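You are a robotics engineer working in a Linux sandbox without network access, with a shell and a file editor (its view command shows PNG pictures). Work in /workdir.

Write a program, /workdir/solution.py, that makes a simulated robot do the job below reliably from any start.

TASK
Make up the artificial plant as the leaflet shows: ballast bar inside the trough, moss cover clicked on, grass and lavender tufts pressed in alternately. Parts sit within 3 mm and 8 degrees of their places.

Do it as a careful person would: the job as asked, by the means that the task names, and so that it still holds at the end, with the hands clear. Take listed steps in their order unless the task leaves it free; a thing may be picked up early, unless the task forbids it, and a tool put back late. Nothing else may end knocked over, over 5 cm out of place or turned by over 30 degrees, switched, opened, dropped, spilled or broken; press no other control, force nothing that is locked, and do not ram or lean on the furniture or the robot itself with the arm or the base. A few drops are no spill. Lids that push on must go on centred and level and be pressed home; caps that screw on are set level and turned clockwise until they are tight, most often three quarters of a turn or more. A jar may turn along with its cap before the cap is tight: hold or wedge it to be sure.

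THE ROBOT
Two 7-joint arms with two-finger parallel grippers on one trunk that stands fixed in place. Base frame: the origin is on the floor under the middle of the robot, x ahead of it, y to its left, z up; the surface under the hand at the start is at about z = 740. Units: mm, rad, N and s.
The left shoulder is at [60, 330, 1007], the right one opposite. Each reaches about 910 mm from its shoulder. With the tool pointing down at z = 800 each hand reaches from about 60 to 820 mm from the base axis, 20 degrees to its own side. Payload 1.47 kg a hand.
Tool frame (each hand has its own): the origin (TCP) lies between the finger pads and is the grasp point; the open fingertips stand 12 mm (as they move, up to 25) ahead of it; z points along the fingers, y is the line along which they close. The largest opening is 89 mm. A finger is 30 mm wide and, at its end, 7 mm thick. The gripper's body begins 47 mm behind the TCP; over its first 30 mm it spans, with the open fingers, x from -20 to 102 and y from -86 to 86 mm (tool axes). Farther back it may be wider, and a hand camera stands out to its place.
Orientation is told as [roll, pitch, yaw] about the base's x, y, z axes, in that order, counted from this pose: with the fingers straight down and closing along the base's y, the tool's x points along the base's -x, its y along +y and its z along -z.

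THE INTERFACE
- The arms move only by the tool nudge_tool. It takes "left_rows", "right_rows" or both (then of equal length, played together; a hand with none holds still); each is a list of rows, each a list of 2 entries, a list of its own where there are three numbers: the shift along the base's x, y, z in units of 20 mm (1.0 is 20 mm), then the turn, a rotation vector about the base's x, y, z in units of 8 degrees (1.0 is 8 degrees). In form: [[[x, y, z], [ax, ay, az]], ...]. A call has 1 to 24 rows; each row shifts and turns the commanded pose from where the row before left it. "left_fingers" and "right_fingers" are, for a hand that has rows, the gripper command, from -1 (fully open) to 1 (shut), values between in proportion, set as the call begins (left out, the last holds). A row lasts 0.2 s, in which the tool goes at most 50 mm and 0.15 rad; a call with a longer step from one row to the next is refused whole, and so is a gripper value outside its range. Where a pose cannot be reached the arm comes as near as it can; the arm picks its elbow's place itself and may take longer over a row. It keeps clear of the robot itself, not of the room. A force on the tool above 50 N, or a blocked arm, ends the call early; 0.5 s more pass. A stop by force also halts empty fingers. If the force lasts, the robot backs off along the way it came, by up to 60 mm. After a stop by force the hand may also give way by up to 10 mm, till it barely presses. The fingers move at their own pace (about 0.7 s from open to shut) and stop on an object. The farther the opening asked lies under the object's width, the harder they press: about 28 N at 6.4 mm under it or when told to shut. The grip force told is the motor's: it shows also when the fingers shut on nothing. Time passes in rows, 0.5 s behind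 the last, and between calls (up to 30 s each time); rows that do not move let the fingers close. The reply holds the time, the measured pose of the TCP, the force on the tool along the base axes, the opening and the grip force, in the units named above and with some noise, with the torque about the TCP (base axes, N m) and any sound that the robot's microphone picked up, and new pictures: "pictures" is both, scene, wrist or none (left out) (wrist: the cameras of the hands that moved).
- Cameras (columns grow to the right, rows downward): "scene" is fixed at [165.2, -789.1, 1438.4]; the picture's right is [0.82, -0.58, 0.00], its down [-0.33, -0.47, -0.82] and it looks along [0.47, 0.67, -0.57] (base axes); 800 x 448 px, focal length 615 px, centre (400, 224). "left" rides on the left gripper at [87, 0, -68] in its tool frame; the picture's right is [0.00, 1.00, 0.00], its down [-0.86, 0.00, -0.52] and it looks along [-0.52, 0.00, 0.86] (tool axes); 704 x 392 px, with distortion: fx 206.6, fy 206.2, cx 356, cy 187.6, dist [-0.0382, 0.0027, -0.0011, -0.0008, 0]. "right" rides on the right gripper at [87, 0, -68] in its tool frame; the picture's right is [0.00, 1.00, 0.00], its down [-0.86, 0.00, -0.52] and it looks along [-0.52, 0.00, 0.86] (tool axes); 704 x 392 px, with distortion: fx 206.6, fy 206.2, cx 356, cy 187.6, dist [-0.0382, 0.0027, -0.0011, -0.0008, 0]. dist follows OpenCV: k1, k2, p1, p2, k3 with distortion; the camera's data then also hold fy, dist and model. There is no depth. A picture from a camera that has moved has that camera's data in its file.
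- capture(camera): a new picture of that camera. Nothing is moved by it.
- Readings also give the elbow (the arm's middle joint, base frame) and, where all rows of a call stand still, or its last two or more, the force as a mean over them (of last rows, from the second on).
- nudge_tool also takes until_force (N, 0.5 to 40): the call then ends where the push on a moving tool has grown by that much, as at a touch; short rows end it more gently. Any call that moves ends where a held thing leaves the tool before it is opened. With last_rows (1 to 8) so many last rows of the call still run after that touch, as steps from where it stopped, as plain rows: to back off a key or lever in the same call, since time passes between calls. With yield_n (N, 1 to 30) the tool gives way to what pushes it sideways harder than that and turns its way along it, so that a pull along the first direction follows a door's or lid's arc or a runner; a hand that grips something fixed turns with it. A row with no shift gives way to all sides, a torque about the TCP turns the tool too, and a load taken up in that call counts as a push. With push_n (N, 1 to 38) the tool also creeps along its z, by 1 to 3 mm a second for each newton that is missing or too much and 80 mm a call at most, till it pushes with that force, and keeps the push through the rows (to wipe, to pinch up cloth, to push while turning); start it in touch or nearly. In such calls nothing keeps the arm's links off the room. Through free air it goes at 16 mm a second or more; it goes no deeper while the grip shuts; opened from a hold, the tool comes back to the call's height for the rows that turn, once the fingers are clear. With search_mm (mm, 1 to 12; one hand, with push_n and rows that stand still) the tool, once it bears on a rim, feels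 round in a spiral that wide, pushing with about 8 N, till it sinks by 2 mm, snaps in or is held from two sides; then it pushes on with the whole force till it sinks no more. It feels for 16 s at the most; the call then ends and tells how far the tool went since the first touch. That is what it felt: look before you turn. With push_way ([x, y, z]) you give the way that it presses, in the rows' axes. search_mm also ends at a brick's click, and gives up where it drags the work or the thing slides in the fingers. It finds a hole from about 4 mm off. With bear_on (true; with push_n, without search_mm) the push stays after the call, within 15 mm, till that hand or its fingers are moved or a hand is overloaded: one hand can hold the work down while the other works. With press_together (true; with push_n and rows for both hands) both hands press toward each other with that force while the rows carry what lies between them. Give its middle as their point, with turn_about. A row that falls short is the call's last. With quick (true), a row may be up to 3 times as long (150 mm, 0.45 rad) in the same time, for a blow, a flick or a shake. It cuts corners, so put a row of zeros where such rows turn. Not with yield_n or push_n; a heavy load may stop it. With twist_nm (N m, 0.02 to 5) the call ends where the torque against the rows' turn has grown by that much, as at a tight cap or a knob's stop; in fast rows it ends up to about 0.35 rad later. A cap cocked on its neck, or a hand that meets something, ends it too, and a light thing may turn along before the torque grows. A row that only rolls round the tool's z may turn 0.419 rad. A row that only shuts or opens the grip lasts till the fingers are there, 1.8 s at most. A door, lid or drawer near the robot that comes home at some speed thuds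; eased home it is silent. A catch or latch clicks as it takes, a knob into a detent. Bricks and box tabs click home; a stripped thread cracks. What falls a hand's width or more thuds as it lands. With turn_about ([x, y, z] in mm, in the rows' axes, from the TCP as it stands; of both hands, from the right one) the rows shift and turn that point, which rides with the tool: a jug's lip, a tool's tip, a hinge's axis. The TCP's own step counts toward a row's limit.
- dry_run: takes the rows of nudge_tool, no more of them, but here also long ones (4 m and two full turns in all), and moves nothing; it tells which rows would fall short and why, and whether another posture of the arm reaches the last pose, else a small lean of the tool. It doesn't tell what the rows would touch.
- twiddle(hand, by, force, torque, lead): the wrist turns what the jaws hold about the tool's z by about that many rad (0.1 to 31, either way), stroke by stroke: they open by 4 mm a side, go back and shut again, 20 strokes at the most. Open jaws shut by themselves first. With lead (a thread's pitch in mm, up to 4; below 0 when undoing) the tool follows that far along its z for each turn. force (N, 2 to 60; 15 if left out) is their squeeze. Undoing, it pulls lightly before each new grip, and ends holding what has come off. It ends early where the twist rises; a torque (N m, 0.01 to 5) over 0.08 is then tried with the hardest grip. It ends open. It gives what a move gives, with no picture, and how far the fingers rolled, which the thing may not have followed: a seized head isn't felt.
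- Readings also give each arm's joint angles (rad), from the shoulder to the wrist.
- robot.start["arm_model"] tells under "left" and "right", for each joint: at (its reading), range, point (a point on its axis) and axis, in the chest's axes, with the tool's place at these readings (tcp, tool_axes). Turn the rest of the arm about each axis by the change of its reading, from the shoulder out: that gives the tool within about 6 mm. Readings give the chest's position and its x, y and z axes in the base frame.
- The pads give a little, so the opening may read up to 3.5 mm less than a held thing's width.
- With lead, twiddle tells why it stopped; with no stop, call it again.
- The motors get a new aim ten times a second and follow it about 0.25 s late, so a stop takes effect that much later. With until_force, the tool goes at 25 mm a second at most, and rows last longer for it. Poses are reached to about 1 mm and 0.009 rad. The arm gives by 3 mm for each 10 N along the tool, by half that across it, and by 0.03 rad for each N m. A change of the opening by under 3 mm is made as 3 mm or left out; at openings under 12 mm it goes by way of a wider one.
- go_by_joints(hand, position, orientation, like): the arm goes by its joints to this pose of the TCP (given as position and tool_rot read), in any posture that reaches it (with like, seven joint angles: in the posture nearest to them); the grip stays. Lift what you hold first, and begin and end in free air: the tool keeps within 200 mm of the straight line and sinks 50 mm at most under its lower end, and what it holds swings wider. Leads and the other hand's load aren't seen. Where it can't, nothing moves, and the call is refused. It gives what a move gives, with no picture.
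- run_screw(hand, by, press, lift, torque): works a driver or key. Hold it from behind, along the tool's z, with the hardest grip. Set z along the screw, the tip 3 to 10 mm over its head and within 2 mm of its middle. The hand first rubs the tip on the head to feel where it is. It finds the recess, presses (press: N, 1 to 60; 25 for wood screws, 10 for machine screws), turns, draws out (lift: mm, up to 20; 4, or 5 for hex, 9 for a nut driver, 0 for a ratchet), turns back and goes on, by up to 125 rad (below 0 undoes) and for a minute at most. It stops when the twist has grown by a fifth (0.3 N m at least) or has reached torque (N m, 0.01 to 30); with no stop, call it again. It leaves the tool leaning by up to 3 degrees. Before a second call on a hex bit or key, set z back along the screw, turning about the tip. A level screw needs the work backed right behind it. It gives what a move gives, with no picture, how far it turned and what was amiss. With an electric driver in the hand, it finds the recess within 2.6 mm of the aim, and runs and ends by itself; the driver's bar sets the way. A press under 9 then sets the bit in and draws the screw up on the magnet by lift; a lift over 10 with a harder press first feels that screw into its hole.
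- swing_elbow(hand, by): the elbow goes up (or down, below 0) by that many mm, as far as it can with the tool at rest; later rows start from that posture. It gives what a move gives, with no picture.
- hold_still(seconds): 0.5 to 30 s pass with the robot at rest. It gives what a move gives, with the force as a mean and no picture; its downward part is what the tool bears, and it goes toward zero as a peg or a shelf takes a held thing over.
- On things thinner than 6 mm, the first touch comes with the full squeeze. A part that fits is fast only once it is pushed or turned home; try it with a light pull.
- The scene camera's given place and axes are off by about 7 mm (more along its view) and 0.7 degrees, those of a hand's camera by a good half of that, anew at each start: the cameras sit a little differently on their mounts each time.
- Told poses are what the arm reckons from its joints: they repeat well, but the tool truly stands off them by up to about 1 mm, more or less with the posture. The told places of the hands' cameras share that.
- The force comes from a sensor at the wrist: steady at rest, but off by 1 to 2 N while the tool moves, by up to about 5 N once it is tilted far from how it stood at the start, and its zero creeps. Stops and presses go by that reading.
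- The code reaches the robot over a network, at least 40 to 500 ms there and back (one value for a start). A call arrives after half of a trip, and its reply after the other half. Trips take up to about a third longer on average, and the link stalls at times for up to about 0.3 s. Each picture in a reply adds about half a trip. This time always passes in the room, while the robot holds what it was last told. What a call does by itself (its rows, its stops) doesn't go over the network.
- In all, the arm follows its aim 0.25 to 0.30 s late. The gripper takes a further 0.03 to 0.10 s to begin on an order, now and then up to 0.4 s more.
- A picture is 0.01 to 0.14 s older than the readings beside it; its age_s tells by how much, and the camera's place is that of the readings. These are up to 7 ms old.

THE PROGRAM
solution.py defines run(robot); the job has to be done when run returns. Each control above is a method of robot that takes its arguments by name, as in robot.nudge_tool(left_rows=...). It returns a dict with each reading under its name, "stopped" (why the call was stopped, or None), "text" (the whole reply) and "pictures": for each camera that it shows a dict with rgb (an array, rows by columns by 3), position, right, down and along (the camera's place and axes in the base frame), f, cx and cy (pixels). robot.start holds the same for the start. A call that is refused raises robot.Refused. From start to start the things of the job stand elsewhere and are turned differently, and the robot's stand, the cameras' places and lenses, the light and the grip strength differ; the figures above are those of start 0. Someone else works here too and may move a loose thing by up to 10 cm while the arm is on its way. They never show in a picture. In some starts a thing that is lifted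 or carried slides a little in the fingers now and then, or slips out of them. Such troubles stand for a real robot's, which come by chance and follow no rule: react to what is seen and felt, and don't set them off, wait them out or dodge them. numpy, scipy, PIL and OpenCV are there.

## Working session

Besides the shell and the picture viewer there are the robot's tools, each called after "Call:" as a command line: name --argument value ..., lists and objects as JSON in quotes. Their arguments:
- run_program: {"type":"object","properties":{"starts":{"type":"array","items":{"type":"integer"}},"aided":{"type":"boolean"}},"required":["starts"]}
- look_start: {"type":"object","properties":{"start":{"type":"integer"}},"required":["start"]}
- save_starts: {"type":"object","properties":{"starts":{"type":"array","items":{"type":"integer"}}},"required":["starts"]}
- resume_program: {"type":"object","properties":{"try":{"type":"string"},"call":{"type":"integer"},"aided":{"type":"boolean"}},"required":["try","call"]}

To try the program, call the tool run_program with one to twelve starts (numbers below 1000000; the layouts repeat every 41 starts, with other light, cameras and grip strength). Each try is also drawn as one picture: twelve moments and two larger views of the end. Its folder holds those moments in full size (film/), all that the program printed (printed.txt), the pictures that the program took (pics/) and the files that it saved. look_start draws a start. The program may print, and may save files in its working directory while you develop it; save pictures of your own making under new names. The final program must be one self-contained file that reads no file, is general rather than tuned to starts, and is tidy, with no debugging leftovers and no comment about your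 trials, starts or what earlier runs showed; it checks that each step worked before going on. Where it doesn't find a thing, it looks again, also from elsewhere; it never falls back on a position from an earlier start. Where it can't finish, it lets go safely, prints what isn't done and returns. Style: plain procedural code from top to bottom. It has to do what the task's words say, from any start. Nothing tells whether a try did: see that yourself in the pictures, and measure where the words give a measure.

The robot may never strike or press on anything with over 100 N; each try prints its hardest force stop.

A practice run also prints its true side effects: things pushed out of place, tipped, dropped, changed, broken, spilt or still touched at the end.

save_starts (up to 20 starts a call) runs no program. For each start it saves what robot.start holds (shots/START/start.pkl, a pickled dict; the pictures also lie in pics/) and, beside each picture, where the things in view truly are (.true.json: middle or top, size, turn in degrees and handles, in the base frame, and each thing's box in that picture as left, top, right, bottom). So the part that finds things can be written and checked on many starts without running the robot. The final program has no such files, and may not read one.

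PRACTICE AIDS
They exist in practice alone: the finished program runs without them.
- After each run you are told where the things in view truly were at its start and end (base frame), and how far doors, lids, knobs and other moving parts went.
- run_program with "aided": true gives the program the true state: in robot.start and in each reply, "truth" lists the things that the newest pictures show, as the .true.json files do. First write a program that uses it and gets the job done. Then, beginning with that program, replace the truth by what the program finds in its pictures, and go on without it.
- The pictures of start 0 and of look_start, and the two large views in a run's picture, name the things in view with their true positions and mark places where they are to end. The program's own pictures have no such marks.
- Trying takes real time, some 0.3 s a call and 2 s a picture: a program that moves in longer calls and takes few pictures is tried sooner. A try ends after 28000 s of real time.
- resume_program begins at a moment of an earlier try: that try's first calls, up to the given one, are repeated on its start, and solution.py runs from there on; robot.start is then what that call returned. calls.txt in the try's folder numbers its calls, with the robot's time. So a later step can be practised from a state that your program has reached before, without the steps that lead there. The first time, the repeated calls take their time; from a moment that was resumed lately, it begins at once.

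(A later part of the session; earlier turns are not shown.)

```bash
cd /workdir && cat src/f_room.py src/g_survey.py src/h_grip.py
```

```text
# ---------------------------------------------------------------- keeping clear of things

CAMERA = np.array([87.0, 0.0, -68.0])
PALM = np.vstack([lattice(spans, 18) for spans in (
    [(-22, 22), (-52, 52), (-64, -47)], [(-38, 38), (-52, 52), (-190, -82)],
    [(72, 104), (-16, 16), (-98, -62)], [(-62, -38), (-20, 20), (-120, -80)])]
    + [lattice([(-45, 45), (-45, 45), (-300, -210)], 40)])
LOW = 772.0
MEETING = np.array([(475.0, y, 790.0) for y in (0, 120, 240)])


def fingertips(opening):
    """How far the fingertips stand ahead of the tool's origin."""
    return np.interp(opening, (0, 14, 33, 45, 60, OPEN), (24.5, 25.3, 24.5, 23.4, 20.8, 12.4))


def hand_shape(opening):
    """Points all over the gripper, in its own axes."""
    tip, pad = fingertips(opening), opening / 2
    finger = np.vstack([lattice([(-15, 15), (pad, pad + 7), (tip - 7, tip)], 8),
                        lattice([(-15, 15), (pad, pad + 14), (tip - 40, tip - 9)], 11),
                        lattice([(-15, 15), (pad + 14, pad + 28), (tip - 54, tip - 44)], 16),
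                        lattice([(-15, 15), (pad + 28, 60 + 0.3 * opening), (-50, -33)], 18)])
    return np.vstack([finger, finger * (1, -1, 1), PALM])


def distance(thing, points):
    """How far each point is from a thing; below zero inside it."""
    local = within(thing, points)
    if thing["kind"] in KINDS:
        s = local[..., 0].clip(0, 90)
        beyond = np.stack([np.abs(local[..., 0] - 45) - 45,
                           np.linalg.norm(local[..., 1:], axis=-1) - np.interp(s, *PROFILE)], axis=-1)
    else:
        half = np.array(SIZE[thing["kind"]]) / 2
        beyond = np.abs(local + half[2] * UP) - half
    return np.linalg.norm(np.maximum(beyond, 0), axis=-1) + np.minimum(beyond.max(axis=-1), 0)


def others(*but):
    """Everything on the table but these."""
    things = [*state["things"].values(), *state["tufts"], *planted()]
    return [thing for thing in things if not any(thing is spared for spared in but)]


def clearance(points, things):
    """The least room between the points and the things; the leaflet is given a wider berth."""
    return min([distance(thing, points).min() - 8 * (thing["kind"] == "leaflet") for thing in things], default=100.0)


def room(position, axes, opening, things):
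    return clearance(position + hand_shape(opening) @ axes.T, things)


def relative(thing, position, axes):
    return dict(thing, origin=(thing["origin"] - position) @ axes, axes=axes.T @ thing["axes"])


def absolute(thing, position, axes):
    return dict(thing, origin=position + axes @ thing["origin"], axes=axes @ thing["axes"])


def hand_pose(held, place):
    """The pose of the hand that brings what it holds to a place."""
    axes = place["axes"] @ held["axes"].T
    return place["origin"] - axes @ held["origin"], axes


def bulk(hand):
    """Points all over the gripper and what it holds, in its own axes."""
    held = state["held"][hand]
    return np.vstack([hand_shape(gap(hand))] + ([body(held)] if held else []))


def top(thing):
    return body(thing)[:, 2].max()


def skyline():
    """The height of the highest thing on the table, the leaflet aside."""
    return max([top(thing) for thing in others() if thing["kind"] != "leaflet"] + [TOP["planter"]])


def flight_height(hand, axes, floor=None):
    """The height from which on the hand, turned like this, passes over the skyline or a lower floor."""
    return (floor or skyline()) + 14 - (bulk(hand) @ axes[2]).min()


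def way_over(hand, position, axes, floor, step, farthest=np.inf):
    """Poses that lead up to clear the floor and across, to the pose or over it."""
    start = state["aim"][hand]
    first, last = ((overhead(hand, place, spin, flight_height(hand, spin, floor)), spin) for place, spin in (start, (position, axes)))
    second, third = ((np.minimum(place, (farthest, np.inf, np.inf)), spin) for place, spin in (first, last))
    across = [(at_height(place, max(place[2], flight_height(hand, spin, floor))), spin)
              for place, spin in route(hand, second, third, step)]
    return line(start, first, step), line(first, second, step) + across + line(third, last, step)


def travel(hand, position, axes):
    """Goes up, across over everything and round the leaflet, and ends at the pose or over it.

    What the hand holds is carried slowly and no higher than need be, so that a fall does little harm.
    """
    points, sky = bulk(hand), skyline()
    step = 20 if state["held"][hand] else 38
    floors = [LOW, TOP["planter"]] if state["held"][hand] and not state["setback"] else []
    for floor, farthest in [(floor, np.inf) for floor in floors + [sky]] + [(sky, 520)]:
        upward, across = way_over(hand, position, axes, floor, step, farthest)
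        taller = [thing for thing in others() if top(thing) > floor + 4]
        if min(clearance(place + points @ spin.T, taller) for place, spin in across) > (24 if floor < sky else 6):
            break
    if not play(hand, upward + across):
        raise Setback(f"the {hand} hand was stopped on its way")
    if not arrived(hand) and not by_joints(hand, *across[-1]):
        raise Setback(f"the {hand} hand does not get to where it should be")


def park(hand):
    spot = np.array([400.0, 480 * SIDE[hand], 1000.0])
    if np.linalg.norm(pose(hand)[0] - spot) > 10:
        travel(hand, spot, hand_down(0.0))


def outward(hand, point):
    return bearing(point - shoulder(hand))


def look_from(hand, position, axes, past_load=True):
    """A view from this pose, or from as near to it as is safe."""
    position = overhead(hand, position, axes, flight_height(hand, axes))
    leaflet = [state["things"][name] for name in state["things"] if name == "leaflet"]
    while clearance(position + bulk(hand) @ axes.T, leaflet) < 10:
        position = position + (-6, 0, 6)
    travel(hand, position, axes)
    return look(hand, past_load)

# ---------------------------------------------------------------- looking the table over

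def table_views(attempt):
    """Views of the whole table from both hands; each attempt takes them from somewhere else."""
    side, views = (260, 150, 380)[attempt % 3], []
    for hand in HANDS:
        for x, pitch in ((400, 12), (590, 25)):
            travel(hand, np.array([x, side * SIDE[hand], 1030.0]), hand_down(0.0, pitch * DEG))
            views.append(snapshot(hand))
        park(hand)
    return views


def survey():
    """Finds everything that is on the table, afresh. The bar may be out of sight in the trough."""
    for _ in range(3):
        views = table_views(state["surveys"])
        state["surveys"] += 1
        things = {"leaflet": find_leaflet(views)}
        views = without(views, [things["leaflet"]] if things["leaflet"] else [])
        raised = []
        for kind in state["parts"] + ["rack"]:
            things[kind] = find_box(kind, without(views, raised)) or (state["things"].get(kind) if raised else None)
            if kind in ("bar", "cover") and things[kind] and askew(things[kind]):
                raised.append(things[kind])
        missing = [kind for kind in state["parts"] if not things[kind] and kind != "bar"]
        if missing:
            continue
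        if "planter" in things:
            things["planter"] = fit_rings(things["planter"], views, (10, 10, 0, 0, 0, 0.05))
        state["things"] = {kind: thing for kind, thing in things.items() if thing}
        state["tufts"] = find_tufts(views, most=7 - len(state["planted"]))
        state["views"] = views
        note("survey", *[show(t) for t in others()])  # DEBUG
        return
    raise Setback(f"the {missing[0]} is nowhere to be seen")


def look_over(hand, box, aside=0):
    """A view from above with a box's whole length in it."""
    heading = outward(hand, box["origin"])
    heading += wrap(bearing(box["axes"][:, 0]) - heading, np.pi)
    axes = hand_down(heading, 15 * DEG)
    eye = box["origin"] + SIZE[box["kind"]][0] * (0.15 * level(heading) + 0.8 * UP)
    eye += aside * axes[:, 1] * np.sign(axes[:, 1] @ (shoulder(hand) - eye))
    return look_from(hand, eye - axes @ CAMERA, axes)


def measure(hand, kind):
    """Finds a box exactly; one that lies askew takes a second view."""
    box = state["things"][kind]
    for _ in range(3):
        views = [look_over(hand, box, aside) for aside in ((110, 0) if askew(box) else (0,))]
        found = find_box(kind, views, box["origin"], (300, 300))
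        if found is None:
            break
        if kind in ("cover", "planter"):
            found = fit_rings(found, views, (4, 4, 0, 0, 0, 0.03))
        state["things"][kind] = found
        note("measure", hand, show(found), found["fit"], apart(found, box), found.get("rings"), found.get("error"))  # DEBUG
        if apart(found, box) < 20 and askew(found) <= askew(box):
            return found
        box = found
    raise Setback(f"the {kind} is not where it was")


def calibrate(hand, kind):
    """Finds how a hand's camera sits on its mount, from three views of the rings on the cover."""
    park("left")
    box = measure("right", kind)
    if hand == "left":
        park("right")
    middle = min(on(box, SOCKETS[2:5]), key=lambda socket: np.linalg.norm(socket - shoulder(hand)))
    heading = outward(hand, middle)
    for pitch in (0, 15, 28, 40):
        turns = [hand_down(heading, pitch * DEG) @ turn([0, 0, angle * DEG]) for angle in (85, 0, -85)]
        poses = [(middle - axes @ (40, 0, 105 + pitch), axes) for axes in turns]
        if all(stretch(hand, *place) < 636 for place in poses):
            break
    views = [look_from(hand, *place) for place in poses]
    for _ in range(2):
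        box = fit_rings(box, views, (10, 10, 0, 0, 0, 0.05), with_mount=True)
        state["mount"][hand] = state["mount"][hand] + box["mount"]
    note("calibrate", hand, state["mount"][hand], len(box["rings"]), box["error"], show(box))  # DEBUG
    if len(box["rings"]) < 10 or box["error"] > 0.5:
        state["mount"][hand] = np.zeros(6)
        raise Setback(f"the {hand} camera's views of the {kind} do not agree")
    state["things"][kind] = box


def check_unmoved(views):
    """Makes sure that the boxes in these views still are where they were."""
    for kind, box in state["things"].items():
        if kind != "leaflet":
            length, width, _ = SIZE[kind]
            for end in (-1, 1):
                points = on(box, lattice([(0, length / 2 - 12), (12 - width / 2, width / 2 - 12), (0, 0)], 10) * (end, 1, 1))
                bare = evidence(views, "table", points)
                if np.count_nonzero(bare) > 30 and np.mean(bare[bare != 0] > 0) > 0.4:
                    raise Setback(f"the {kind} has been moved")

# ---------------------------------------------------------------- taking up and putting down

def grasp(hand, thing, position, axes, opening, widths):
    """Comes in along the fingers, shuts them on a thing and makes sure that they hold it."""
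    travel(hand, position - 75 * axes[:, 2], axes)
    near = position - 30 * axes[:, 2]
    if state["aim"][hand][0][2] > position[2] + 90 or abs(gap(hand) - opening) > 3:
        set_fingers(hand, opening)
    poses = line(state["aim"][hand], (position - 55 * axes[:, 2], axes), 25) + [(near, axes)]
    if not (play(hand, poses, until_force=8) and move(hand, position, step=4, until_force=7)):
        note("touch", pose(hand)[0] - position)  # DEBUG
        if np.linalg.norm(pose(hand)[0] - position) > 3:
            raise Setback(f"something is in the way of the fingers at the {thing['kind']}")
        nudge(hand, UP)
    width = set_fingers(hand, widths[0] - 6 if widths[0] > 20 else 0)
    note("grasp", hand, thing["kind"], width, pose(hand)[0] - position)  # DEBUG
    if not widths[0] < width < widths[1]:
        set_fingers(hand, opening)
        raise Setback(f"the fingers did not shut on the {thing['kind']}")
    play(hand, [], opening=0, rest=2)
    state["held"][hand] = dict(relative(thing, *pose(hand)), width=width)
    state["things"].pop(thing["kind"], None)
    state["tufts"] = [tuft for tuft in state["tufts"] if tuft is not thing]


def release(hand, opening):
    """Lets go, draws back along the fingers and opens them wide once they are over everything."""
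    state["held"][hand] = None
    set_fingers(hand, opening)
    position, axes = state["aim"][hand]
    back = position - 35 * axes[:, 2]
    play(hand, line((position, axes), (back, axes), 12)
         + line((back, axes), (overhead(hand, back, axes, flight_height(hand, axes)), axes), 30))
    play(hand, [], opening=OPEN, rest=2)


def lower(hand, position, axes, force, beyond):
    """Brings the hand down to a pose, and a little beyond till it feels a touch. Gives how high over it that was."""
    travel(hand, position, axes)
    if state["aim"][hand][0][2] < position[2] + 14 or move(hand, position + 12 * UP, step=5, until_force=force + 3):
        move(hand, position - beyond * UP, step=2, until_force=force)
    check_hold(hand)
    return pose(hand)[0][2] - position[2]


def free_places(hand, held):
    """Places on the table for what a hand holds, those with the most room first."""
    kind, things, places = held["kind"], others(), []
    spots = ground((520, 0), (180, 480), TABLE, 20).reshape(-1, 3)
    spots = spots[evidence(state["views"], "table", spots) > -0.9] if kind in KINDS else spots
    start = absolute(held, *pose(hand))
    for heading in np.arange(0, 360, 30) * DEG:
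        axes = frame(UP, level(heading))
        if kind in KINDS:
            spine = spots[:, None] + np.outer((-45, -20, 0, 25, 45), level(heading)) + 15 * UP
            ends, users, wanted = spine[:, [1]], ["left"], 85
        else:
            spine = spots[:, None] + np.outer(np.linspace(-0.5, 0.5, 9) * SIZE[kind][0], level(heading)) + 15 * UP
            ends, users, wanted = spine[:, [1, 7]] if kind in ("trough", "planter") else spine[:, [4]], ["right"], 150
        space = np.min([distance(thing, spine).min(axis=1) - 60 * (thing["origin"][2] > 780 and thing["kind"] in KINDS)
                        for thing in things] + [spine[..., 0].min(axis=1) - 250], axis=0)
        far = np.linalg.norm((ends - shoulder(users[0]))[..., :2], axis=-1)
        cost = (np.maximum(wanted - space, 0) + 3 * np.maximum(55 - space, 0) + 3 * np.maximum(far.max(axis=1) - 620, 0)
                + 3 * np.maximum(330 - far.min(axis=1), 0) + 0.03 * np.linalg.norm(spots - start["origin"], axis=1)
                + 3 * abs(wrap(heading - bearing(start["axes"][:, 0]))))
        if kind in ("trough", "planter"):
            cost += np.maximum(200 - np.linalg.norm((spine[:, :, None] - MEETING)[..., :2], axis=-1).min(axis=(1, 2)), 0)
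        if kind in KINDS:
            cost += 60 * (np.cos(heading - np.arctan2(*(spots - shoulder("left"))[:, 1::-1].T)) > 0.3)
        places += [(cost[k], spots[k], axes) for k in np.flatnonzero(space > 45)]
    return sorted(places, key=lambda place: place[0])


def resting_poses(held, spot, axes):
    """The ways in which the held thing can be set down at a place, the gentlest first."""
    if held["kind"] not in KINDS:
        return [dict(held, origin=at_height(spot, TOP[held["kind"]]), axes=axes)]
    places = []
    for angle, flip in itertools.product((10.6, 25, -10, 40, -25, 55, -40, -55, 70), (0, np.pi)):
        place = dict(held, axes=axes @ turn([0, -angle * DEG, 0]) @ turn([flip, 0, 0]))
        lowest = np.min(np.array(PROFILE[0]) * np.sin(angle * DEG) - np.array(PROFILE[1]) * np.cos(angle * DEG))
        places.append(dict(place, origin=at_height(spot - 45 * axes[:, 0], TABLE - lowest)))
    return places


def put_down_plan(hand, held, tried):
    """A place for what the hand holds that is away from those tried, with the hand's pose there."""
    for _, spot, axes in free_places(hand, held):
        if all(np.linalg.norm(spot - other) > 100 for other in tried):
            for place in resting_poses(held, spot, axes):
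                position, spin = hand_pose(held, place)
                if (spin[2, 2] < -0.75 and stretch(hand, position + 60 * UP, spin) < 625
                        and (position + hand_shape(gap(hand)) @ spin.T)[:, 2].min() > TABLE
                        and room(position, spin, min(gap(hand) + 18, OPEN), others()) > 8 and reachable(hand, position, spin)):
                    return spot, axes, place
    raise Setback(f"there is no room to put the {held['kind']} down")


def put_down(hand):
    """Sets what the hand holds down where there is room, and where the hand that needs it next can reach."""
    held, tried = state["held"][hand], []
    if held["kind"] in KINDS:
        held = between_fingers(held)
    for _ in range(3):
        spot, axes, place = put_down_plan(hand, held, tried)
        position, spin = hand_pose(held, place)
        under = (position + hand_shape(gap(hand)) @ spin.T)[:, 2].min() - TABLE
        height = lower(hand, position, spin, 3, max(under - 4, 5))
        note("put down", hand, show(place), height)  # DEBUG
        if height < 25:
            break
        tried.append(spot)
    if held["kind"] in KINDS:
        state["tufts"].append(tuft_at(held["kind"], at_height(place["origin"], TABLE + 5), axes @ turn([0, -LYING_SLOPE, 0])[:, 0]))
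    else:
        state["things"][held["kind"]] = place
    release(hand, min(gap(hand) + 18, OPEN))


# How far under a box's top the fingertips take hold of it.
BITE = {"trough": 25, "planter": 32, "bar": 20, "cover": 9}


def box_grips(hand, box, bite, offsets, pitches):
    """Poses and openings with which a hand can take a box across its width, the best first."""
    width, things, grips = SIZE[box["kind"]][1], others(box), []
    for offset in offsets:
        for pitch in pitches:
            for heading in (0, np.pi):
                axes = box["axes"] @ hand_down(heading, pitch * DEG)
                tips = on(box, (offset, 0, 15 * abs(np.sin(pitch * DEG)) - bite))
                position = tips - fingertips(width) * axes[:, 2]
                for opening in (width + 20, width + 10):
                    space = room(position, axes, opening, things)
                    cost = abs(offset) + abs(pitch) + 3 * max(6 - space, 0) + (width + 20 - opening) / 2
                    if space > -1 and reachable(hand, position, axes, 637):
                        cost += abs(wrap(bearing(axes[:, 0]) - outward(hand, position)))
                        grips.append((cost, position, axes, opening))
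    return sorted(grips, key=lambda grip: grip[0])


def take_box(hand, box, grip):
    width = SIZE[box["kind"]][1]
    grasp(hand, box, *grip[1:], (width - 4.5, width + 3))
    state["held"][hand]["origin"][1] = 0
    state["held"][hand]["axes"] = frame(state["held"][hand]["axes"][:, 2], state["held"][hand]["axes"][:, 0] * (1, 0, 1))


def shift_box(kind):
    """Sets a box down where there is room round it and the right hand reaches it well."""
    offsets = {"bar": (0, -25, 25, -50, 50), "planter": (0, -20, 20, -40, 40)}.get(kind, (0, -40, 40, -80, 80))
    pitches = (0,) if kind == "cover" else (0, 15, -15, 28, -28)
    options = {hand: box_grips(hand, state["things"][kind], BITE[kind], offsets, pitches) for hand in HANDS}
    hand = min(HANDS, key=lambda hand: options[hand][0][0] + 10 * (hand == "left") if options[hand] else np.inf)
    park(OTHER[hand])
    box = measure(hand, kind)
    grips = box_grips(hand, box, BITE[kind], offsets, pitches)
    if not grips:
        raise Setback(f"neither hand can get hold of the {kind}")
    take_box(hand, box, grips[0])
    put_down(hand)
```

```bash
cd /workdir && cat src/i_parts.py src/k_run.py
```

```text
# ---------------------------------------------------------------- the bar and the cover

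BAR_BITE, RIM_DEPTH, BAR_SEAT, LIP = 5.5, 8.0, 772.0, 7.5


def fitting_plan(part, trough, bite, height):
    """A grip on a part with which the right hand can set it over the trough, its top at this height."""
    for grip in box_grips("right", part, bite, (0, -12, 12, -24, 24), (0,)):
        held = relative(part, *grip[1:3])
        for flip in (0, np.pi):
            place = {"origin": at_height(trough["origin"], height), "axes": trough["axes"] @ turn(flip * UP)}
            position, axes = hand_pose(held, place)
            if (reachable("right", position + 30 * UP, axes, 622) and abs(wrap(bearing(axes[:, 0]) - outward("right", position))) < 2.5
                    and room(position, axes, grip[3], others(part, trough)) > 3):
                return grip, place
    return None


def lay_flat():
    """Sets the bar or the cover down on the bare table if it has come to lie on something else."""
    for kind in ("cover", "bar"):
        if kind in state["things"] and askew(state["things"][kind]):
            shift_box(kind)


def ready_to_fit(kind, bite, height):
    """Measures the trough and a part, moving either nearer if need be. Gives the part, a grip and its place."""
    for _ in range(3):
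        lay_flat()
        things = state["things"]
        if not fitting_plan(things[kind], things["trough"], bite, height):
            shift_box("trough" if box_grips("right", things[kind], bite, (0, -12, 12, -24, 24), (0,)) else kind)
            continue
        park("left")
        trough, part = measure("right", "trough"), measure("right", kind)
        plan = not askew(part) and fitting_plan(part, trough, bite, height)
        if plan:
            return part, *plan
    raise Setback(f"the right hand cannot bring the {kind} to the trough")


def check_trough(place):
    """Carries a part to beside its place and sees that the trough has stayed. Gives that view."""
    trough = state["things"]["trough"]
    position, axes = hand_pose(state["held"]["right"], place)
    aside = trough["axes"][:, 1] * np.sign(trough["axes"][:, 1] @ (shoulder("right") - position))
    view = look_from("right", at_height(position + state["dice"].uniform(115, 135) * aside, 880), axes, past_load=False)
    check_hold("right")
    part = absolute(state["held"]["right"], *pose("right"))
    found = fit_box(trough, without([view], [part], 4), "trough", (3, 3, 0, 0, 0, 0.02), (2, 1, 0.7))
    note("trough aside", within(trough, found["origin"]), apart(found, trough), found["fit"])  # DEBUG
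    if found["fit"] < 0.4 or apart(found, trough) > 7:
        raise Setback("the trough has been moved")
    return view


def feel_in(position, axes, offsets, depth):
    """Lowers what the right hand holds into a hole of this depth, whose mouth it should reach at the pose.

    Where it may have landed on the hole's bevel, a light and yielding push lets it slide in. Where it stays
    on the rim, it is lifted and tried at the next of the offsets. Gives how far off the hole was, or None.
    """
    travel("right", position, axes)
    state["hanging"] = force_at_rest("right")[2]
    state["heard"], touches, height = [], [], position[2] + 7
    for offset in offsets:
        over = at_height(position + offset, height), axes
        if not move("right", *over, step=5, rest=1, until_force=7):
            break
        state["aim"]["right"] = pose("right")
        if play("right", [over] + line(over, (position + offset - (depth + 5) * UP, axes), 1.5), until_force=4):
            break
        touches.append(pose("right")[0][2])
        rim = max(touches + [position[2]])
        note("feel", offset @ axes, (pose("right")[0] - position) @ axes)  # DEBUG
        if touches[-1] > rim - 0.55 * depth and (len(touches) == 1 or touches[-1] < max(touches) - 1.2):
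            play("right", [], rest=7, push_n=9, yield_n=1, push_way=[0, 0, -1])
            state["aim"]["right"] = pose("right")
            note("  pushed", (pose("right")[0] - position) @ axes)  # DEBUG
        if pose("right")[0][2] < rim - 0.55 * depth:
            return at_height(pose("right")[0] - position, 0)
        height = rim + 6
        move("right", at_height(pose("right")[0], height), step=4)
    return None


def press_home(forces):
    """Presses down harder and harder till a snap is heard. Tells whether one was."""
    for force in forces:
        if not snapped():
            play("right", [], rest=8, push_n=force, push_way=[0, 0, -1])
            note("press", force, state["heard"], pose("right")[0], state["reading"]["right_ft_force"])  # DEBUG
    state["aim"]["right"] = pose("right")
    return snapped()


def snapped():
    return any("snap" in line for line in state["heard"])


def holds_fast():
    """Eases off the push and lifts by a few mm: a part that is fast takes up the trough's weight."""
    pressed = pose("right")[0][2]
    for _ in range(14):
        pull = state["hanging"] - force_at_rest("right")[2]
        note("pull", pull, pose("right")[0][2] - pressed)  # DEBUG
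        if pull > 3 or pose("right")[0][2] > pressed + 6:
            break
        nudge("right", (2 - 0.3 * min(pull, 0)) * UP, step=1.5)
    nudge("right", (pressed - pose("right")[0][2]) * UP, step=1.5)
    return pull > 3


def bar_end(view):
    """How far off its place the right camera shows the rear end of the bar that this hand holds.

    Going outward from the bar, that is the first clear edge; those of the room behind it may be sharper.
    """
    end = min(on(state["held"]["right"], [(-100, 0, 0), (100, 0, 0)]), key=lambda end: end[0])
    steps, edge = np.arange(-56, 57) / 8, end + np.outer(np.arange(-10, 11), (0, 1, 0))
    points = edge[:, None] + np.outer(steps, unit(np.cross(end - CAMERA, (0, 1, 0))))
    profile = sharpness(in_hand(view, "right"), points).mean(axis=0)
    first = np.argmax((profile > 0.3 * profile.max()) & (profile >= np.r_[profile[1:], 0]))
    note("bar end", steps[first], end)  # DEBUG
    return steps[first]


def lower_bar():
    """Holds the bar by its top edges, as the fingers do not fit deep into the trough, and lets go just over its seat."""
    bar, grip, place = ready_to_fit("bar", BAR_BITE, TOP["trough"] - RIM_DEPTH + BAR_BITE)
    take_box("right", bar, grip)
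    end = bar_end(look("right"))
    if abs(bar_end(check_trough(place)) - end) > 1.5 + state["attempt"]:
        raise Setback("the bar has shifted in the fingers")
    height = lower("right", *hand_pose(state["held"]["right"], place), 3, 5)
    note("bar lowered", height, state["reading"]["right_ft_force"])  # DEBUG
    if not -3 < height < 4.5:
        raise Setback("the fingers do not come to rest on the trough's rim")
    release("right", 35)


def put_bar_in():
    bar = state["things"].get("bar")
    if bar and distance(state["things"]["trough"], on(bar, (0, 0, -10))) > -4:
        lower_bar()
    trough = measure("right", "trough")
    seat = dict(trough, kind="bar", origin=at_height(trough["origin"], BAR_SEAT))
    seen = fit_box(seat, [look("right")], "bar", (5, 3, 0, 0, 0, 0.03))
    note("bar seated", within(seat, seen["origin"]), turn_of(seat["axes"].T @ seen["axes"]) / DEG, seen["fit"])  # DEBUG
    if seen["fit"] < 0.85 or apart(seen, seat) > 3.5:
        raise Setback("the bar does not lie in its seat")
    state["parts"].remove("bar")
    state["things"].pop("bar", None)


def click_cover_on():
    cover, grip, place = ready_to_fit("cover", BITE["cover"], TOP["planter"] + LIP)
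    take_box("right", cover, grip)
    view = check_trough(place)
    cover = absolute(state["held"]["right"], *pose("right"))
    seen = fit_rings(cover, [view], (5, 0.3, 3, 0, 0.1, 0.003))
    shift, lean = seen["origin"] - cover["origin"], swing(cover["axes"][:, 2], seen["axes"][:, 2])
    note("in hand", within(cover, seen["origin"]), np.linalg.norm(lean) / DEG, seen["rings"], seen["error"])  # DEBUG
    if len(seen["rings"]) < 3 or seen["error"] > 0.6 or np.linalg.norm(shift) > 4 or np.linalg.norm(lean) > 1.5 * DEG:
        raise Setback("the cover has shifted in the fingers")
    offsets = np.array([(0, 0, 0), (0, 1.5, 0), (0, -1.5, 0), (2, 0, 0), (-2, 0, 0)] + list(itertools.product((-2, 2), (-1.5, 1.5), (0,))))
    if feel_in(*hand_pose(state["held"]["right"], place), offsets @ place["axes"].T, LIP) is None:
        raise Setback("the cover does not find its seat")
    if not (press_home((27, 32)) or holds_fast()):
        raise Setback("the cover does not snap in")
    trough = state["things"].pop("trough")
    state["things"]["planter"] = dict(trough, kind="planter", origin=at_height(trough["origin"], TOP["planter"]))
    state["parts"] = ["planter"]
    release("right", 76)

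# ---------------------------------------------------------------- the job

def begin(robot):
    start = robot.start
    state.update(robot=robot, reading=start, heard=[], chest=np.array(start["chest position"], float),
                 table={}, things={}, tufts=[], planted=set(), loose=set(), parts=["bar", "cover", "trough"], surveys=0,
                 setback=None, misses=[np.zeros(3)], dice=np.random.default_rng(0))
    state["arms"] = {hand: {key: np.array(value, float) for key, value in start["arm_model"][hand].items()}
                     for hand in HANDS}
    state["aim"] = {hand: pose(hand) for hand in HANDS}
    state["mount"] = {hand: np.zeros(6) for hand in HANDS}
    state["held"] = {hand: None for hand in HANDS}


def free_hands():
    """Puts down what the hands hold, and takes them up and out of the way."""
    for hand in ("right", "left"):
        state["aim"][hand] = pose(hand)
        if not holds(hand):
            release(hand, min(gap(hand) + 16, OPEN))
            park(hand)
    for hand in HANDS:
        if state["held"][hand]:
            put_down(hand)
            park(hand)


def persist(step, *arguments):
    """Does a step; after a setback frees the hands, looks the table over and tries again. Tells whether it worked."""
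    for attempt in range(7):
        state["attempt"] = attempt
        try:
            if state["setback"]:
                free_hands()
                survey()
                state["setback"] = None
            note("STEP", step.__name__, arguments, attempt)  # DEBUG
            step(*arguments)
            return True
        except (Setback, state["robot"].Refused) as setback:
            print(f"Setback: {setback}.")
            note("Setback:", setback)  # DEBUG
            state["setback"] = setback
    return False


def unfinished():
    """The sockets in which no tuft is fast yet, in the leaflet's order."""
    return [number for number in (0, 2, 4, 6, 1, 3, 5) if number not in state["planted"] - state["loose"]]


def assemble():
    """Goes through the leaflet's steps. Gives what is left undone."""
    if not (persist(survey) and persist(calibrate, "right", "cover") and persist(put_bar_in)):
        return "the bar, the cover and the tufts"
    if not persist(click_cover_on):
        return "the cover and the tufts"
    persist(clear_round_planter)
    if not (persist(calibrate, "left", "planter") and persist(survey)):
        return "the tufts"
    for _ in range(2):
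        for number in unfinished():
            persist(plant, number)
        persist(check_row)
        if not unfinished():
            break
    return ", ".join(f"the {KINDS[number % 2]} tuft of socket {number + 1}" for number in unfinished())


def run(robot):
    begin(robot)
    for hand in HANDS:
        by_joints(hand, np.array([400, 260 * SIDE[hand], 1030.0]), hand_down(0.0, 12 * DEG))
    undone = assemble()
    state["setback"] = None
    persist(free_hands)
    print(f"Not done: {undone}." if undone else "The plant is made up.")
```

```bash
cd /workdir && cat src/j_plant.py
```

```text
# ---------------------------------------------------------------- the tufts

COLLAR_HOLD, HEAD_HOLD = 19, 64
UPRIGHT = tuft_at("grass", (0, 0, HEAD_HOLD), -UP)


def tuft_grip(hand, tuft, by_collar, things=None, least=1.5):
    """The best pose and opening for taking a tuft from the side, with its cost, or None.

    By the collar, the camera stays on the peg's side, which leaves the head free for the other hand.
    """
    things = [thing for thing in things or others(tuft) if distance(thing, along(tuft, 45.0)) < 190]
    hold, width = (COLLAR_HOLD, 14) if by_collar else (HEAD_HOLD, 32)
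    if abs(slope(tuft)) > 1.0:
        direction = np.sign(slope(tuft)) * UP
        leans = {(True, False): (50,), (False, True): (-45, -30)}.get((direction[2] > 0, by_collar), ())
        rolls, tuft = np.arange(0, 360, 20), tuft_at(tuft["kind"], along(tuft, hold) - hold * direction, direction)
    elif by_collar:
        leans, rolls = (10, 2, -6, -14, 18), (0, -7, 7, -14, 14)
    else:
        leans, rolls = (10, -5, -20, 25, 40), (0, -12, 12, -24, 24)
    options = []
    for lean, roll, skew, flip in itertools.product(leans, rolls, (0, -9, 9), (0,) if by_collar else (0, 180)):
        axes = (tuft["axes"] @ turn([roll * DEG, 0, 0]) @ turn([0, lean * DEG, 0]) @ DOWN_POSE
                @ turn([0, 0, (skew + flip) * DEG]))
        tilt = np.arccos(np.clip(-axes[2, 2], -1, 1)) / DEG
        for bite, slack in itertools.product((8, 6, 4, 2), (10, 6)):
            position = along(tuft, hold) - (fingertips(width) - bite) * axes[:, 2]
            cost = 0.25 * tilt + 0.6 * abs(skew) + (8 - bite) ** 2 / 3 + (10 - slack) + flip / 180
            options.append((cost, position, axes, width + 2 * slack))
    best = None
    for cost, position, axes, opening in sorted(options, key=lambda option: option[0]):
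        if best and cost > best[0]:
            break
        shape = position + hand_shape(opening) @ axes.T
        if stretch(hand, position, axes) > 636 or shape[:, 2].min() < TABLE + 1.8:
            continue
        space = clearance(shape, things)
        cost += 2 * max(6 - space, 0) + 0.2 * max(stretch(hand, position, axes) - 615, 0)
        if space > least and (not best or cost < best[0]) and reachable(hand, position, axes, 636):
            best = cost, position, axes, opening
    return best


def examine(hand, tuft, heading):
    """Finds a tuft and its neighbours exactly, from two places over it."""
    park(OTHER[hand])
    middle, axes = along(tuft, 45.0), hand_down(heading)
    spot = at_height(middle - 55 * axes[:, 0], 870)
    aside = axes[:, 1] * np.sign(axes[:, 1] @ (shoulder(hand) - spot))
    views = [look_from(hand, spot + 90 * aside, axes), look_from(hand, spot, axes)]
    check_unmoved(views)
    found = [near for near in find_tufts(views, middle, (120, 120), 4) if near["score"] > 0.25]
    if not found:
        raise Setback(f"the {tuft['kind']} tuft is not where it was")
    for k, near in enumerate(found):
        if slope(near) < 1.0 and np.linalg.norm(along(near, 45.0) - middle) < 60:
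            flat = abs(slope(near) - LYING_SLOPE) < 0.07 and abs(along(near, 45.0)[2] - 753) < 3
            if flat:
                direction = frame(UP, near["axes"][:, 0]) @ turn([0, -LYING_SLOPE, 0])[:, 0]
                near = tuft_at(near["kind"], at_height(along(near, 45.0), 753) - 45 * direction, direction)
            found[k] = settle_tuft(near, views, (4, 2, 0, 0, 0, 0.05) if flat else (4, 2, 3, 0, 0.1, 0.05), 30, True)
    for near in found:
        gaps = [np.linalg.norm(along(known, 45.0) - along(near, 45.0)) for known in state["tufts"]]
        known = [k for k in np.argsort(gaps) if gaps[k] < 45 and not any(state["tufts"][k] is seen for seen in found)]
        if known:
            state["tufts"].pop(known[0])
        state["tufts"].append(near)
    state["tufts"] = [known for known in state["tufts"] if known is not tuft]
    note("examine", *[show(t) for t in found])  # DEBUG
    return min(found, key=lambda near: np.linalg.norm(along(near, 45.0) - middle) + 50 * (near["kind"] != tuft["kind"]))


def sweep_plan(tuft):
    """The hand and its first and last pose for pushing a tuft along the table into the open, or None."""
    middle, points = along(tuft, 55.0), on(tuft, [(s, 0, 0) for s in (5, 30, 55, 80)])
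    things = [thing for thing in others(tuft) if distance(thing, middle) < 260]
    firm = [thing for thing in things if thing["kind"] not in KINDS or top(thing) > LOW + 4]
    floor, shape, options = max(middle[2] - 14, TABLE) + 3, hand_shape(0), []
    for heading in np.arange(0, 360, 10) * DEG:
        way, across = level(heading), level(heading + np.pi / 2)
        spaces = [clearance(points + run * way, firm) for run in (0, 20, 70)]
        if min(spaces) < min(spaces[0] - 2, 20) or (middle + 70 * way)[0] < 300:
            continue
        back = 30 + np.max((middle - points) @ way)
        for slant, pitch, aside in itertools.product((-115, -90, -65, 65, 90, 115), (0, -25, 25), (0, -8, 8)):
            axes = hand_down(heading + slant * DEG, pitch * DEG)
            spot = at_height(middle + aside * across - fingertips(0) * axes[:, 2], floor - (shape @ axes[2]).min())
            ploughed = np.cos(slant * DEG) * np.sin(slant * DEG) * across
            cost = 0.1 * abs(pitch) + 0.2 * abs(aside) - min(clearance(points + 70 * way - 50 * ploughed, things), 60)
            options.append((cost + state["dice"].uniform(0, 6), spot - back * way, spot + 55 * way, axes))
    for _, first, last, axes in sorted(options, key=lambda option: option[0]):
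        path = np.vstack([place + shape @ axes.T for place in np.linspace(first, last, 6)] + [first + 60 * UP + shape @ axes.T])
        if room(first, axes, 0, things) > 2 and clearance(path, firm) > 2:
            for hand in sorted(HANDS, key=lambda hand: -SIDE[hand] * middle[1]):
                if reachable(hand, first, axes, 636) and reachable(hand, last, axes, 636):
                    return hand, first, last, axes
    return None


def sweep_out(tuft):
    """Pushes a tuft that no hand can take into the open with the shut fingertips."""
    plan = sweep_plan(tuft)
    if plan is None:
        raise Setback(f"neither hand can get at the {tuft['kind']} tuft")
    hand, first, last, axes = plan
    note("sweep", show(tuft), hand, first, last, axes[:, 0], axes[:, 2])  # DEBUG
    park(OTHER[hand])
    set_fingers(hand, 0)
    if lower(hand, first, axes, 4, 0) < 4:
        move(hand, last, step=5, until_force=6)
    release(hand, 0)
    park(hand)
    survey()


def choose_tuft(kind):
    """The tuft to take next, the hand to take it with and whether by its collar; None if there is no grip on any."""
    for by_collar in (True, False):
        options = [(grip[0] + 20 * (tuft["score"] < 0.25), tuft, hand)
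                   for tuft in state["tufts"] if tuft["kind"] == kind and (by_collar or not tuft.get("moved"))
                   for hand in (["left"] if by_collar else HANDS)
                   for grip in [tuft_grip(hand, tuft, by_collar)] if grip]
        if options:
            return *min(options, key=lambda option: option[0])[1:], by_collar
    return None


def fetch_tuft(kind):
    """Takes a tuft of this kind by its collar with the left hand, first laying it out in the open if need be."""
    examined = None, None
    for _ in range(8):
        tufts = [tuft for tuft in state["tufts"] if tuft["kind"] == kind]
        if not tufts:
            raise Setback(f"no {kind} tuft is to be seen")
        choice = choose_tuft(kind)
        if choice is None:
            tuft = max(tufts, key=lambda tuft: tuft["score"] + state["dice"].uniform(0, 0.2))
            hand = "left" if tuft["origin"][1] > 0 else "right"
            if tuft is examined[0]:
                sweep_out(tuft)
            else:
                examined = examine(hand, tuft, outward(hand, tuft["origin"])), hand
            continue
        tuft, hand, by_collar = choice
        grip = tuft_grip(hand, tuft, by_collar)
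        note("chosen", show(tuft), hand, by_collar, grip[0], grip[3])  # DEBUG
        if tuft is not examined[0] or hand != examined[1]:
            tuft = examine(hand, tuft, bearing(grip[2][:, 0]))
            examined, grip = (tuft, hand), tuft_grip(hand, tuft, by_collar)
            if not grip or tuft["kind"] != kind:
                continue
        grasp(hand, tuft, *grip[1:], (10, 23) if by_collar else (24, 36))
        state["held"][hand] = between_fingers(state["held"][hand])
        nudge(hand, 25 * UP, step=8)
        if by_collar:
            return
        put_down(hand)
        state["tufts"][-1].update(score=1.0, moved=True)
    raise Setback(f"no {kind} tuft could be taken by its collar")


def between_fingers(held):
    """A held tuft, set squarely into the plane between the fingers."""
    direction = unit(held["axes"][:, 0] * (1, 0, 1))
    return dict(held, origin=held["origin"] * (1, 0, 1), axes=np.column_stack([direction, (0, 1, 0), np.cross(direction, (0, 1, 0))]))


def droop(held):
    """How far a tuft held by its collar has swung from across the fingers towards their tips."""
    return np.arctan2(held["axes"][2, 0], -held["axes"][0, 0])


def find_offered(views):
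    """Where the tuft is in the left hand, however it may have swung between the fingers."""
    position, axes = pose("left")
    held, pad = state["held"]["left"], gap("left") / 2
    views = [in_hand(view, "left") for view in views]
    side = np.sign(camera(views[0])[0][1])
    blot(views[0], lattice([(-15, 15), (side * pad, side * (pad + 9)), (-30, fingertips(2 * pad))], 60), 1)
    score = silhouette(views, held)

    def guesses(changes):
        angles = 20 * DEG + changes[:, 4]
        directions = unit(np.column_stack([-np.cos(angles), changes[:, 5], np.sin(angles)]))
        return (0, 0, 18) + changes[:, :3] - COLLAR_HOLD * directions, directions

    change = search(lambda changes: score(*guesses(changes)), np.array([3, 1, 3.5, 0, 0.7, 0.03]))
    (tip,), (direction,) = guesses(change[None])
    return dict(absolute(tuft_at(held["kind"], tip, direction), position, axes), score=score(tip[None], direction[None])[0])


def facing(tuft):
    """The right hand's axes for taking an offered tuft end on, its camera away from the left hand."""
    return frame(-tuft["axes"][:, 0], -tuft["axes"][:, 2])


def from_the_side(tuft):
    """The right hand's pose from which its camera sees an offered tuft broadside."""
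    axes = hand_down(-25 * DEG, -32 * DEG)
    return along(tuft, 45.0) + 168 * level(-25 * DEG) + 109 * UP - axes @ CAMERA, axes


def meeting_pose(held):
    """The left hand's pose for the hand-over: as low as there is room for both hands, with the tuft's head up."""
    axes = hand_down(np.pi / 2, -np.clip(droop(held) + 65 * DEG, 40 * DEG, 95 * DEG))
    tall = [thing for thing in others() if top(thing) > LOW + 4]
    for z, y, x in itertools.product((845, 875, 910, 950, 1000), (40, 0, 80, -40, -80), (475, 445, 415)):
        position = np.array([x, y, z], float)
        tuft = absolute(held, position, axes)
        takes = [from_the_side(tuft)] + [(along(tuft, s), facing(tuft)) for s in (67.0, 150.0)]
        points = np.vstack([position + bulk("left") @ axes.T] + [place + hand_shape(OPEN) @ spin.T for place, spin in takes])
        if (points[:, 2].min() > LOW + 10 and clearance(points, tall) > 35 and reachable("left", position, axes)
                and all(reachable("right", *take, 628) for take in takes)):
            return position, axes
    raise Setback("there is no room for the hands to meet")


def offer():
    """Holds the tuft out and finds it with the right camera. Gives its place."""
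    for _ in range(3):
        held = state["held"]["left"]
        position, axes = meeting_pose(held)
        travel("left", position, axes)
        move("left", position, step=20)
        tuft = absolute(held, *pose("left"))
        position, axes = from_the_side(tuft)
        travel("right", position + (0, -40, 20), axes)
        move("right", position)
        views = [look("right")]
        move("right", along(tuft, 150.0), facing(tuft))
        views.append(look("right"))
        check_hold("left")
        seen = find_offered(views)
        note("offered", pose("left")[0], droop(held) / DEG, droop(relative(seen, *pose("left"))) / DEG, show(seen), true_tuft("right"))  # DEBUG
        keep("offered", tuft=tuft, seen=seen, views=views, left=pose("left"))  # DEBUG
        if seen["score"] < 0.15:
            break
        state["held"]["left"] = dict(between_fingers(relative(seen, *pose("left"))), width=held["width"])
        if abs(droop(state["held"]["left"]) - droop(held)) < 12 * DEG:
            return seen
        nudge("right", (0, -130, 30))
    raise Setback("the tuft in the left hand is not to be made out")


def hand_over():
    """Passes the tuft from the left hand to the right, which takes it by the head, end on."""
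    tuft = offer()
    axes, (position, left_axes) = facing(tuft), pose("left")
    left = position + hand_shape(gap("left")) @ left_axes.T
    hold = next((hold for hold in np.arange(67.0, 80) if
                 cdist(along(tuft, hold) + hand_shape(32) @ axes.T, left).min() > 8), 80.0)
    move("right", along(tuft, 125.0), axes, opening=58, rest=2)
    if not move("right", along(tuft, hold), step=6, until_force=5):
        nudge("right", -60 * axes[:, 2], step=15)
        raise Setback("the right hand met the tuft before its fingers were round it")
    width = set_fingers("right", 0)
    note("received", hold, width, state["reading"]["right_ft_force"])  # DEBUG
    if not 26 < width < 36:
        set_fingers("right", 58)
        nudge("right", -60 * axes[:, 2], step=15)
        raise Setback("the right hand did not get hold of the tuft")
    state["held"] = {"left": None, "right": dict(relative(tuft, *pose("right")), width=width)}
    set_fingers("left", 45)
    nudge("left", -35 * left_axes[:, 2], step=12)
    nudge("left", (0, 60, 0), step=20, opening=OPEN)


def in_hand(view, hand):
    """The view with its place told in a hand's own axes."""
    position, axes = pose(hand)
    return dict(view, eye=(view["eye"] - position) @ axes, axes=axes.T @ view["axes"])


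def inspect_held(spot, guess):
    """Finds how the tuft sits in the right hand, which turns it round before the left camera.

    Gives the right camera's first view of it.
    """
    spot, watching, views = at_height(spot, 955), hand_down(np.pi / 2, -55 * DEG), []
    post = (0, 165, -72) - watching @ CAMERA
    while room(spot + post, watching, OPEN, others()) < 12:
        spot = spot + 10 * UP
    travel("left", spot + post + (0, 60, 0), watching)
    travel("right", spot, hand_down(-120 * DEG))
    move("left", spot + post, step=20)
    first = look("right", past_load=False)
    for heading in (-120, -45, 30):
        move("right", spot, hand_down(heading * DEG))
        views.append(in_hand(look("left"), "right"))
    own = in_hand(look("right", past_load=False), "right")
    nudge("left", (0, 90, 0))
    check_hold("right")
    held = fit_peg(settle_tuft(guess, views, (8, 3, 4, 0, 0.15, 0.15), HEAD_HOLD, False), own, views)
    note("inspect", held["origin"], along(held, 45.0), held["agree"], true_tuft("right"))  # DEBUG
    keep("inspect", guess=guess, held=held, views=views + [own], right=pose("right"))  # DEBUG
    _, aside, ahead = held["origin"]
    if held["agree"] < 2 or held["axes"][2, 0] > -np.cos(20 * DEG) or abs(aside) > 8 or not 50 < ahead < 85:
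        raise Setback("the tuft does not sit well in the right hand")
    state["held"]["right"] = held
    return first


def sits_alike(before, after):
    """Tells whether two views of the right camera show the tuft at the same place between the fingers."""
    kind = state["held"]["right"]["kind"]
    windows = [cv2.GaussianBlur(likeness(view, kind), (0, 0), 3)[215:365, 335:378].ravel() for view in (before, after)]
    note("alike", np.corrcoef(windows)[0, 1])  # DEBUG
    return np.corrcoef(windows)[0, 1] > 0.78


def planting_pose(planter, number, held):
    """The right hand's pose with the tuft upright and its tip at a socket's mouth; None if it cannot get there."""
    socket, options = on(planter, SOCKETS[number]), []
    leaflet = [state["things"][name] for name in state["things"] if name == "leaflet"]
    for heading in bearing(planter["axes"][:, 0]) + np.array([0, np.pi]):
        axes = hand_down(heading)
        axes = turn(swing(axes @ held["axes"][:, 0], UP)) @ axes
        position = socket - axes @ held["origin"]
        if reachable("right", position + 15 * UP, axes, 632) and room(position - SEATED * UP, axes, 50, leaflet) > 4:
            options.append((abs(wrap(heading - outward("right", socket))), position, axes))
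    return min(options, key=lambda option: option[0])[1:] if options else None


def find_socket(number):
    """Sets the planter by its rings, seen from beside this socket or else from right over it. Gives that view."""
    planter = state["things"]["planter"]
    target = planting_pose(planter, number, state["held"]["right"])
    if target is None:
        raise Setback("the socket is out of reach")
    axes = hand_down(bearing(target[1][:, 0]))
    side = np.sign(axes[:, 1] @ (MEETING[0] - planter["origin"]) + 1e-6)
    for aside in (70, 30, 0):
        view = look_from("right", on(planter, SOCKETS[number]) + axes @ ((7, side * aside, -194) - CAMERA), axes)
        seen = fit_rings(planter, [view], (6, 6, 0, 0, 0, 0.01))
        note("socket", number, within(planter, seen["origin"]), seen["rings"], seen["error"])  # DEBUG
        if number in seen["rings"] and seen["error"] < 1 and not state["planted"].intersection(seen["rings"]):
            state["things"]["planter"] = seen
            return view
    raise Setback("the planter is not where it was")


def press_in(number):
    """Lowers the peg into its socket, feeling round for the hole if it misses, and presses it till it snaps.

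    The aim is corrected by how far off the holes were for the tufts before. Tells whether it found the hole.
    """
    position, axes = planting_pose(state["things"]["planter"], number, state["held"]["right"])
    usual = axes @ np.sum(state["misses"], axis=0) / (len(state["misses"]) - 0.7)
    offsets = [at_height(usual, 0) + radius * level(angle) for radius, count in ((0, 1), (2.6, 6), (5, 10))
               for angle in np.arange(count) * 2 * np.pi / count]
    miss = feel_in(position, axes, offsets, SEATED)
    if miss is None:
        return False
    state["misses"].append(miss @ axes)
    state["planted"].add(number)
    if not press_home((17, 24)):
        state["loose"].add(number)
    release("right", 50)
    return True


def press_again(number):
    """Takes a tuft that stands in its socket squarely by the head and presses it home."""
    park("left")
    target = planting_pose(state["things"]["planter"], number, UPRIGHT)
    if target is None:
        raise Setback("the socket is out of reach")
    position, axes = target[0] - SEATED * UP, target[1]
    travel("right", position, axes)
    state["hanging"], state["heard"] = force_at_rest("right")[2], []
    grasp("right", planted([number])[0], position, axes, 50, (26, 36))
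    fast = press_home((17, 24, 32)) or holds_fast()
    release("right", 50)
    if not fast:
        raise Setback("the tuft does not snap in")
    state["loose"].remove(number)


def set_in(number):
    fetch_tuft(KINDS[number % 2])
    hand_over()
    spot, received = state["aim"]["right"][0], state["held"]["right"]
    for _ in range(3):
        view = inspect_held(spot, received)
        park("left")
        if sits_alike(view, find_socket(number)) and press_in(number):
            return
    raise Setback("the tuft does not find its socket")


def check_row():
    """Sees which sockets have a tuft of their kind standing over them. One that fell in there counts as loose."""
    park("left")
    planter = state["things"]["planter"]
    views = [look_over("right", planter, aside) for aside in (110, 0)]
    check_unmoved(views)
    for number, socket in enumerate(SOCKETS):
        head = on(planter, socket + lattice([(-6, 6), (-6, 6), (45, 60)], 4))
        shown = evidence(views, "bloom" if number % 2 else "blade", head).mean()
        note("check", number, number in state["planted"], shown)  # DEBUG
        if shown < -0.6:
            state["planted"].discard(number)
            state["loose"].discard(number)
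        elif shown > 0.5 and number not in state["planted"]:
            state["planted"].add(number)
            state["loose"].add(number)
            state["tufts"] = [tuft for tuft in state["tufts"] if cdist(head, body(tuft)).min() > 25]


def plant(number):
    if state["attempt"]:
        check_row()
    if number not in state["planted"]:
        set_in(number)
    if number in state["loose"]:
        press_again(number)


def clear_round_planter():
    """Moves the planter into the open if a socket is out of reach or its tufts would stand in the hands' way."""
    planter = state["things"]["planter"]
    in_reach = all(stretch("right", on(planter, SOCKETS[number]) + 90 * UP, DOWN_POSE) < 615
                   and planting_pose(planter, number, UPRIGHT) for number in (0, 3, 6))
    hindered = any(not tuft_grip("left", tuft, True, others(tuft) + planted(range(7)), least=5)
                   for tuft in state["tufts"] if distance(planter, along(tuft, 45.0)) < 150)
    note("planter", in_reach, hindered, distance(planter, MEETING))  # DEBUG
    if hindered or not in_reach or distance(planter, MEETING).min() < 110:
        shift_box("planter")
```

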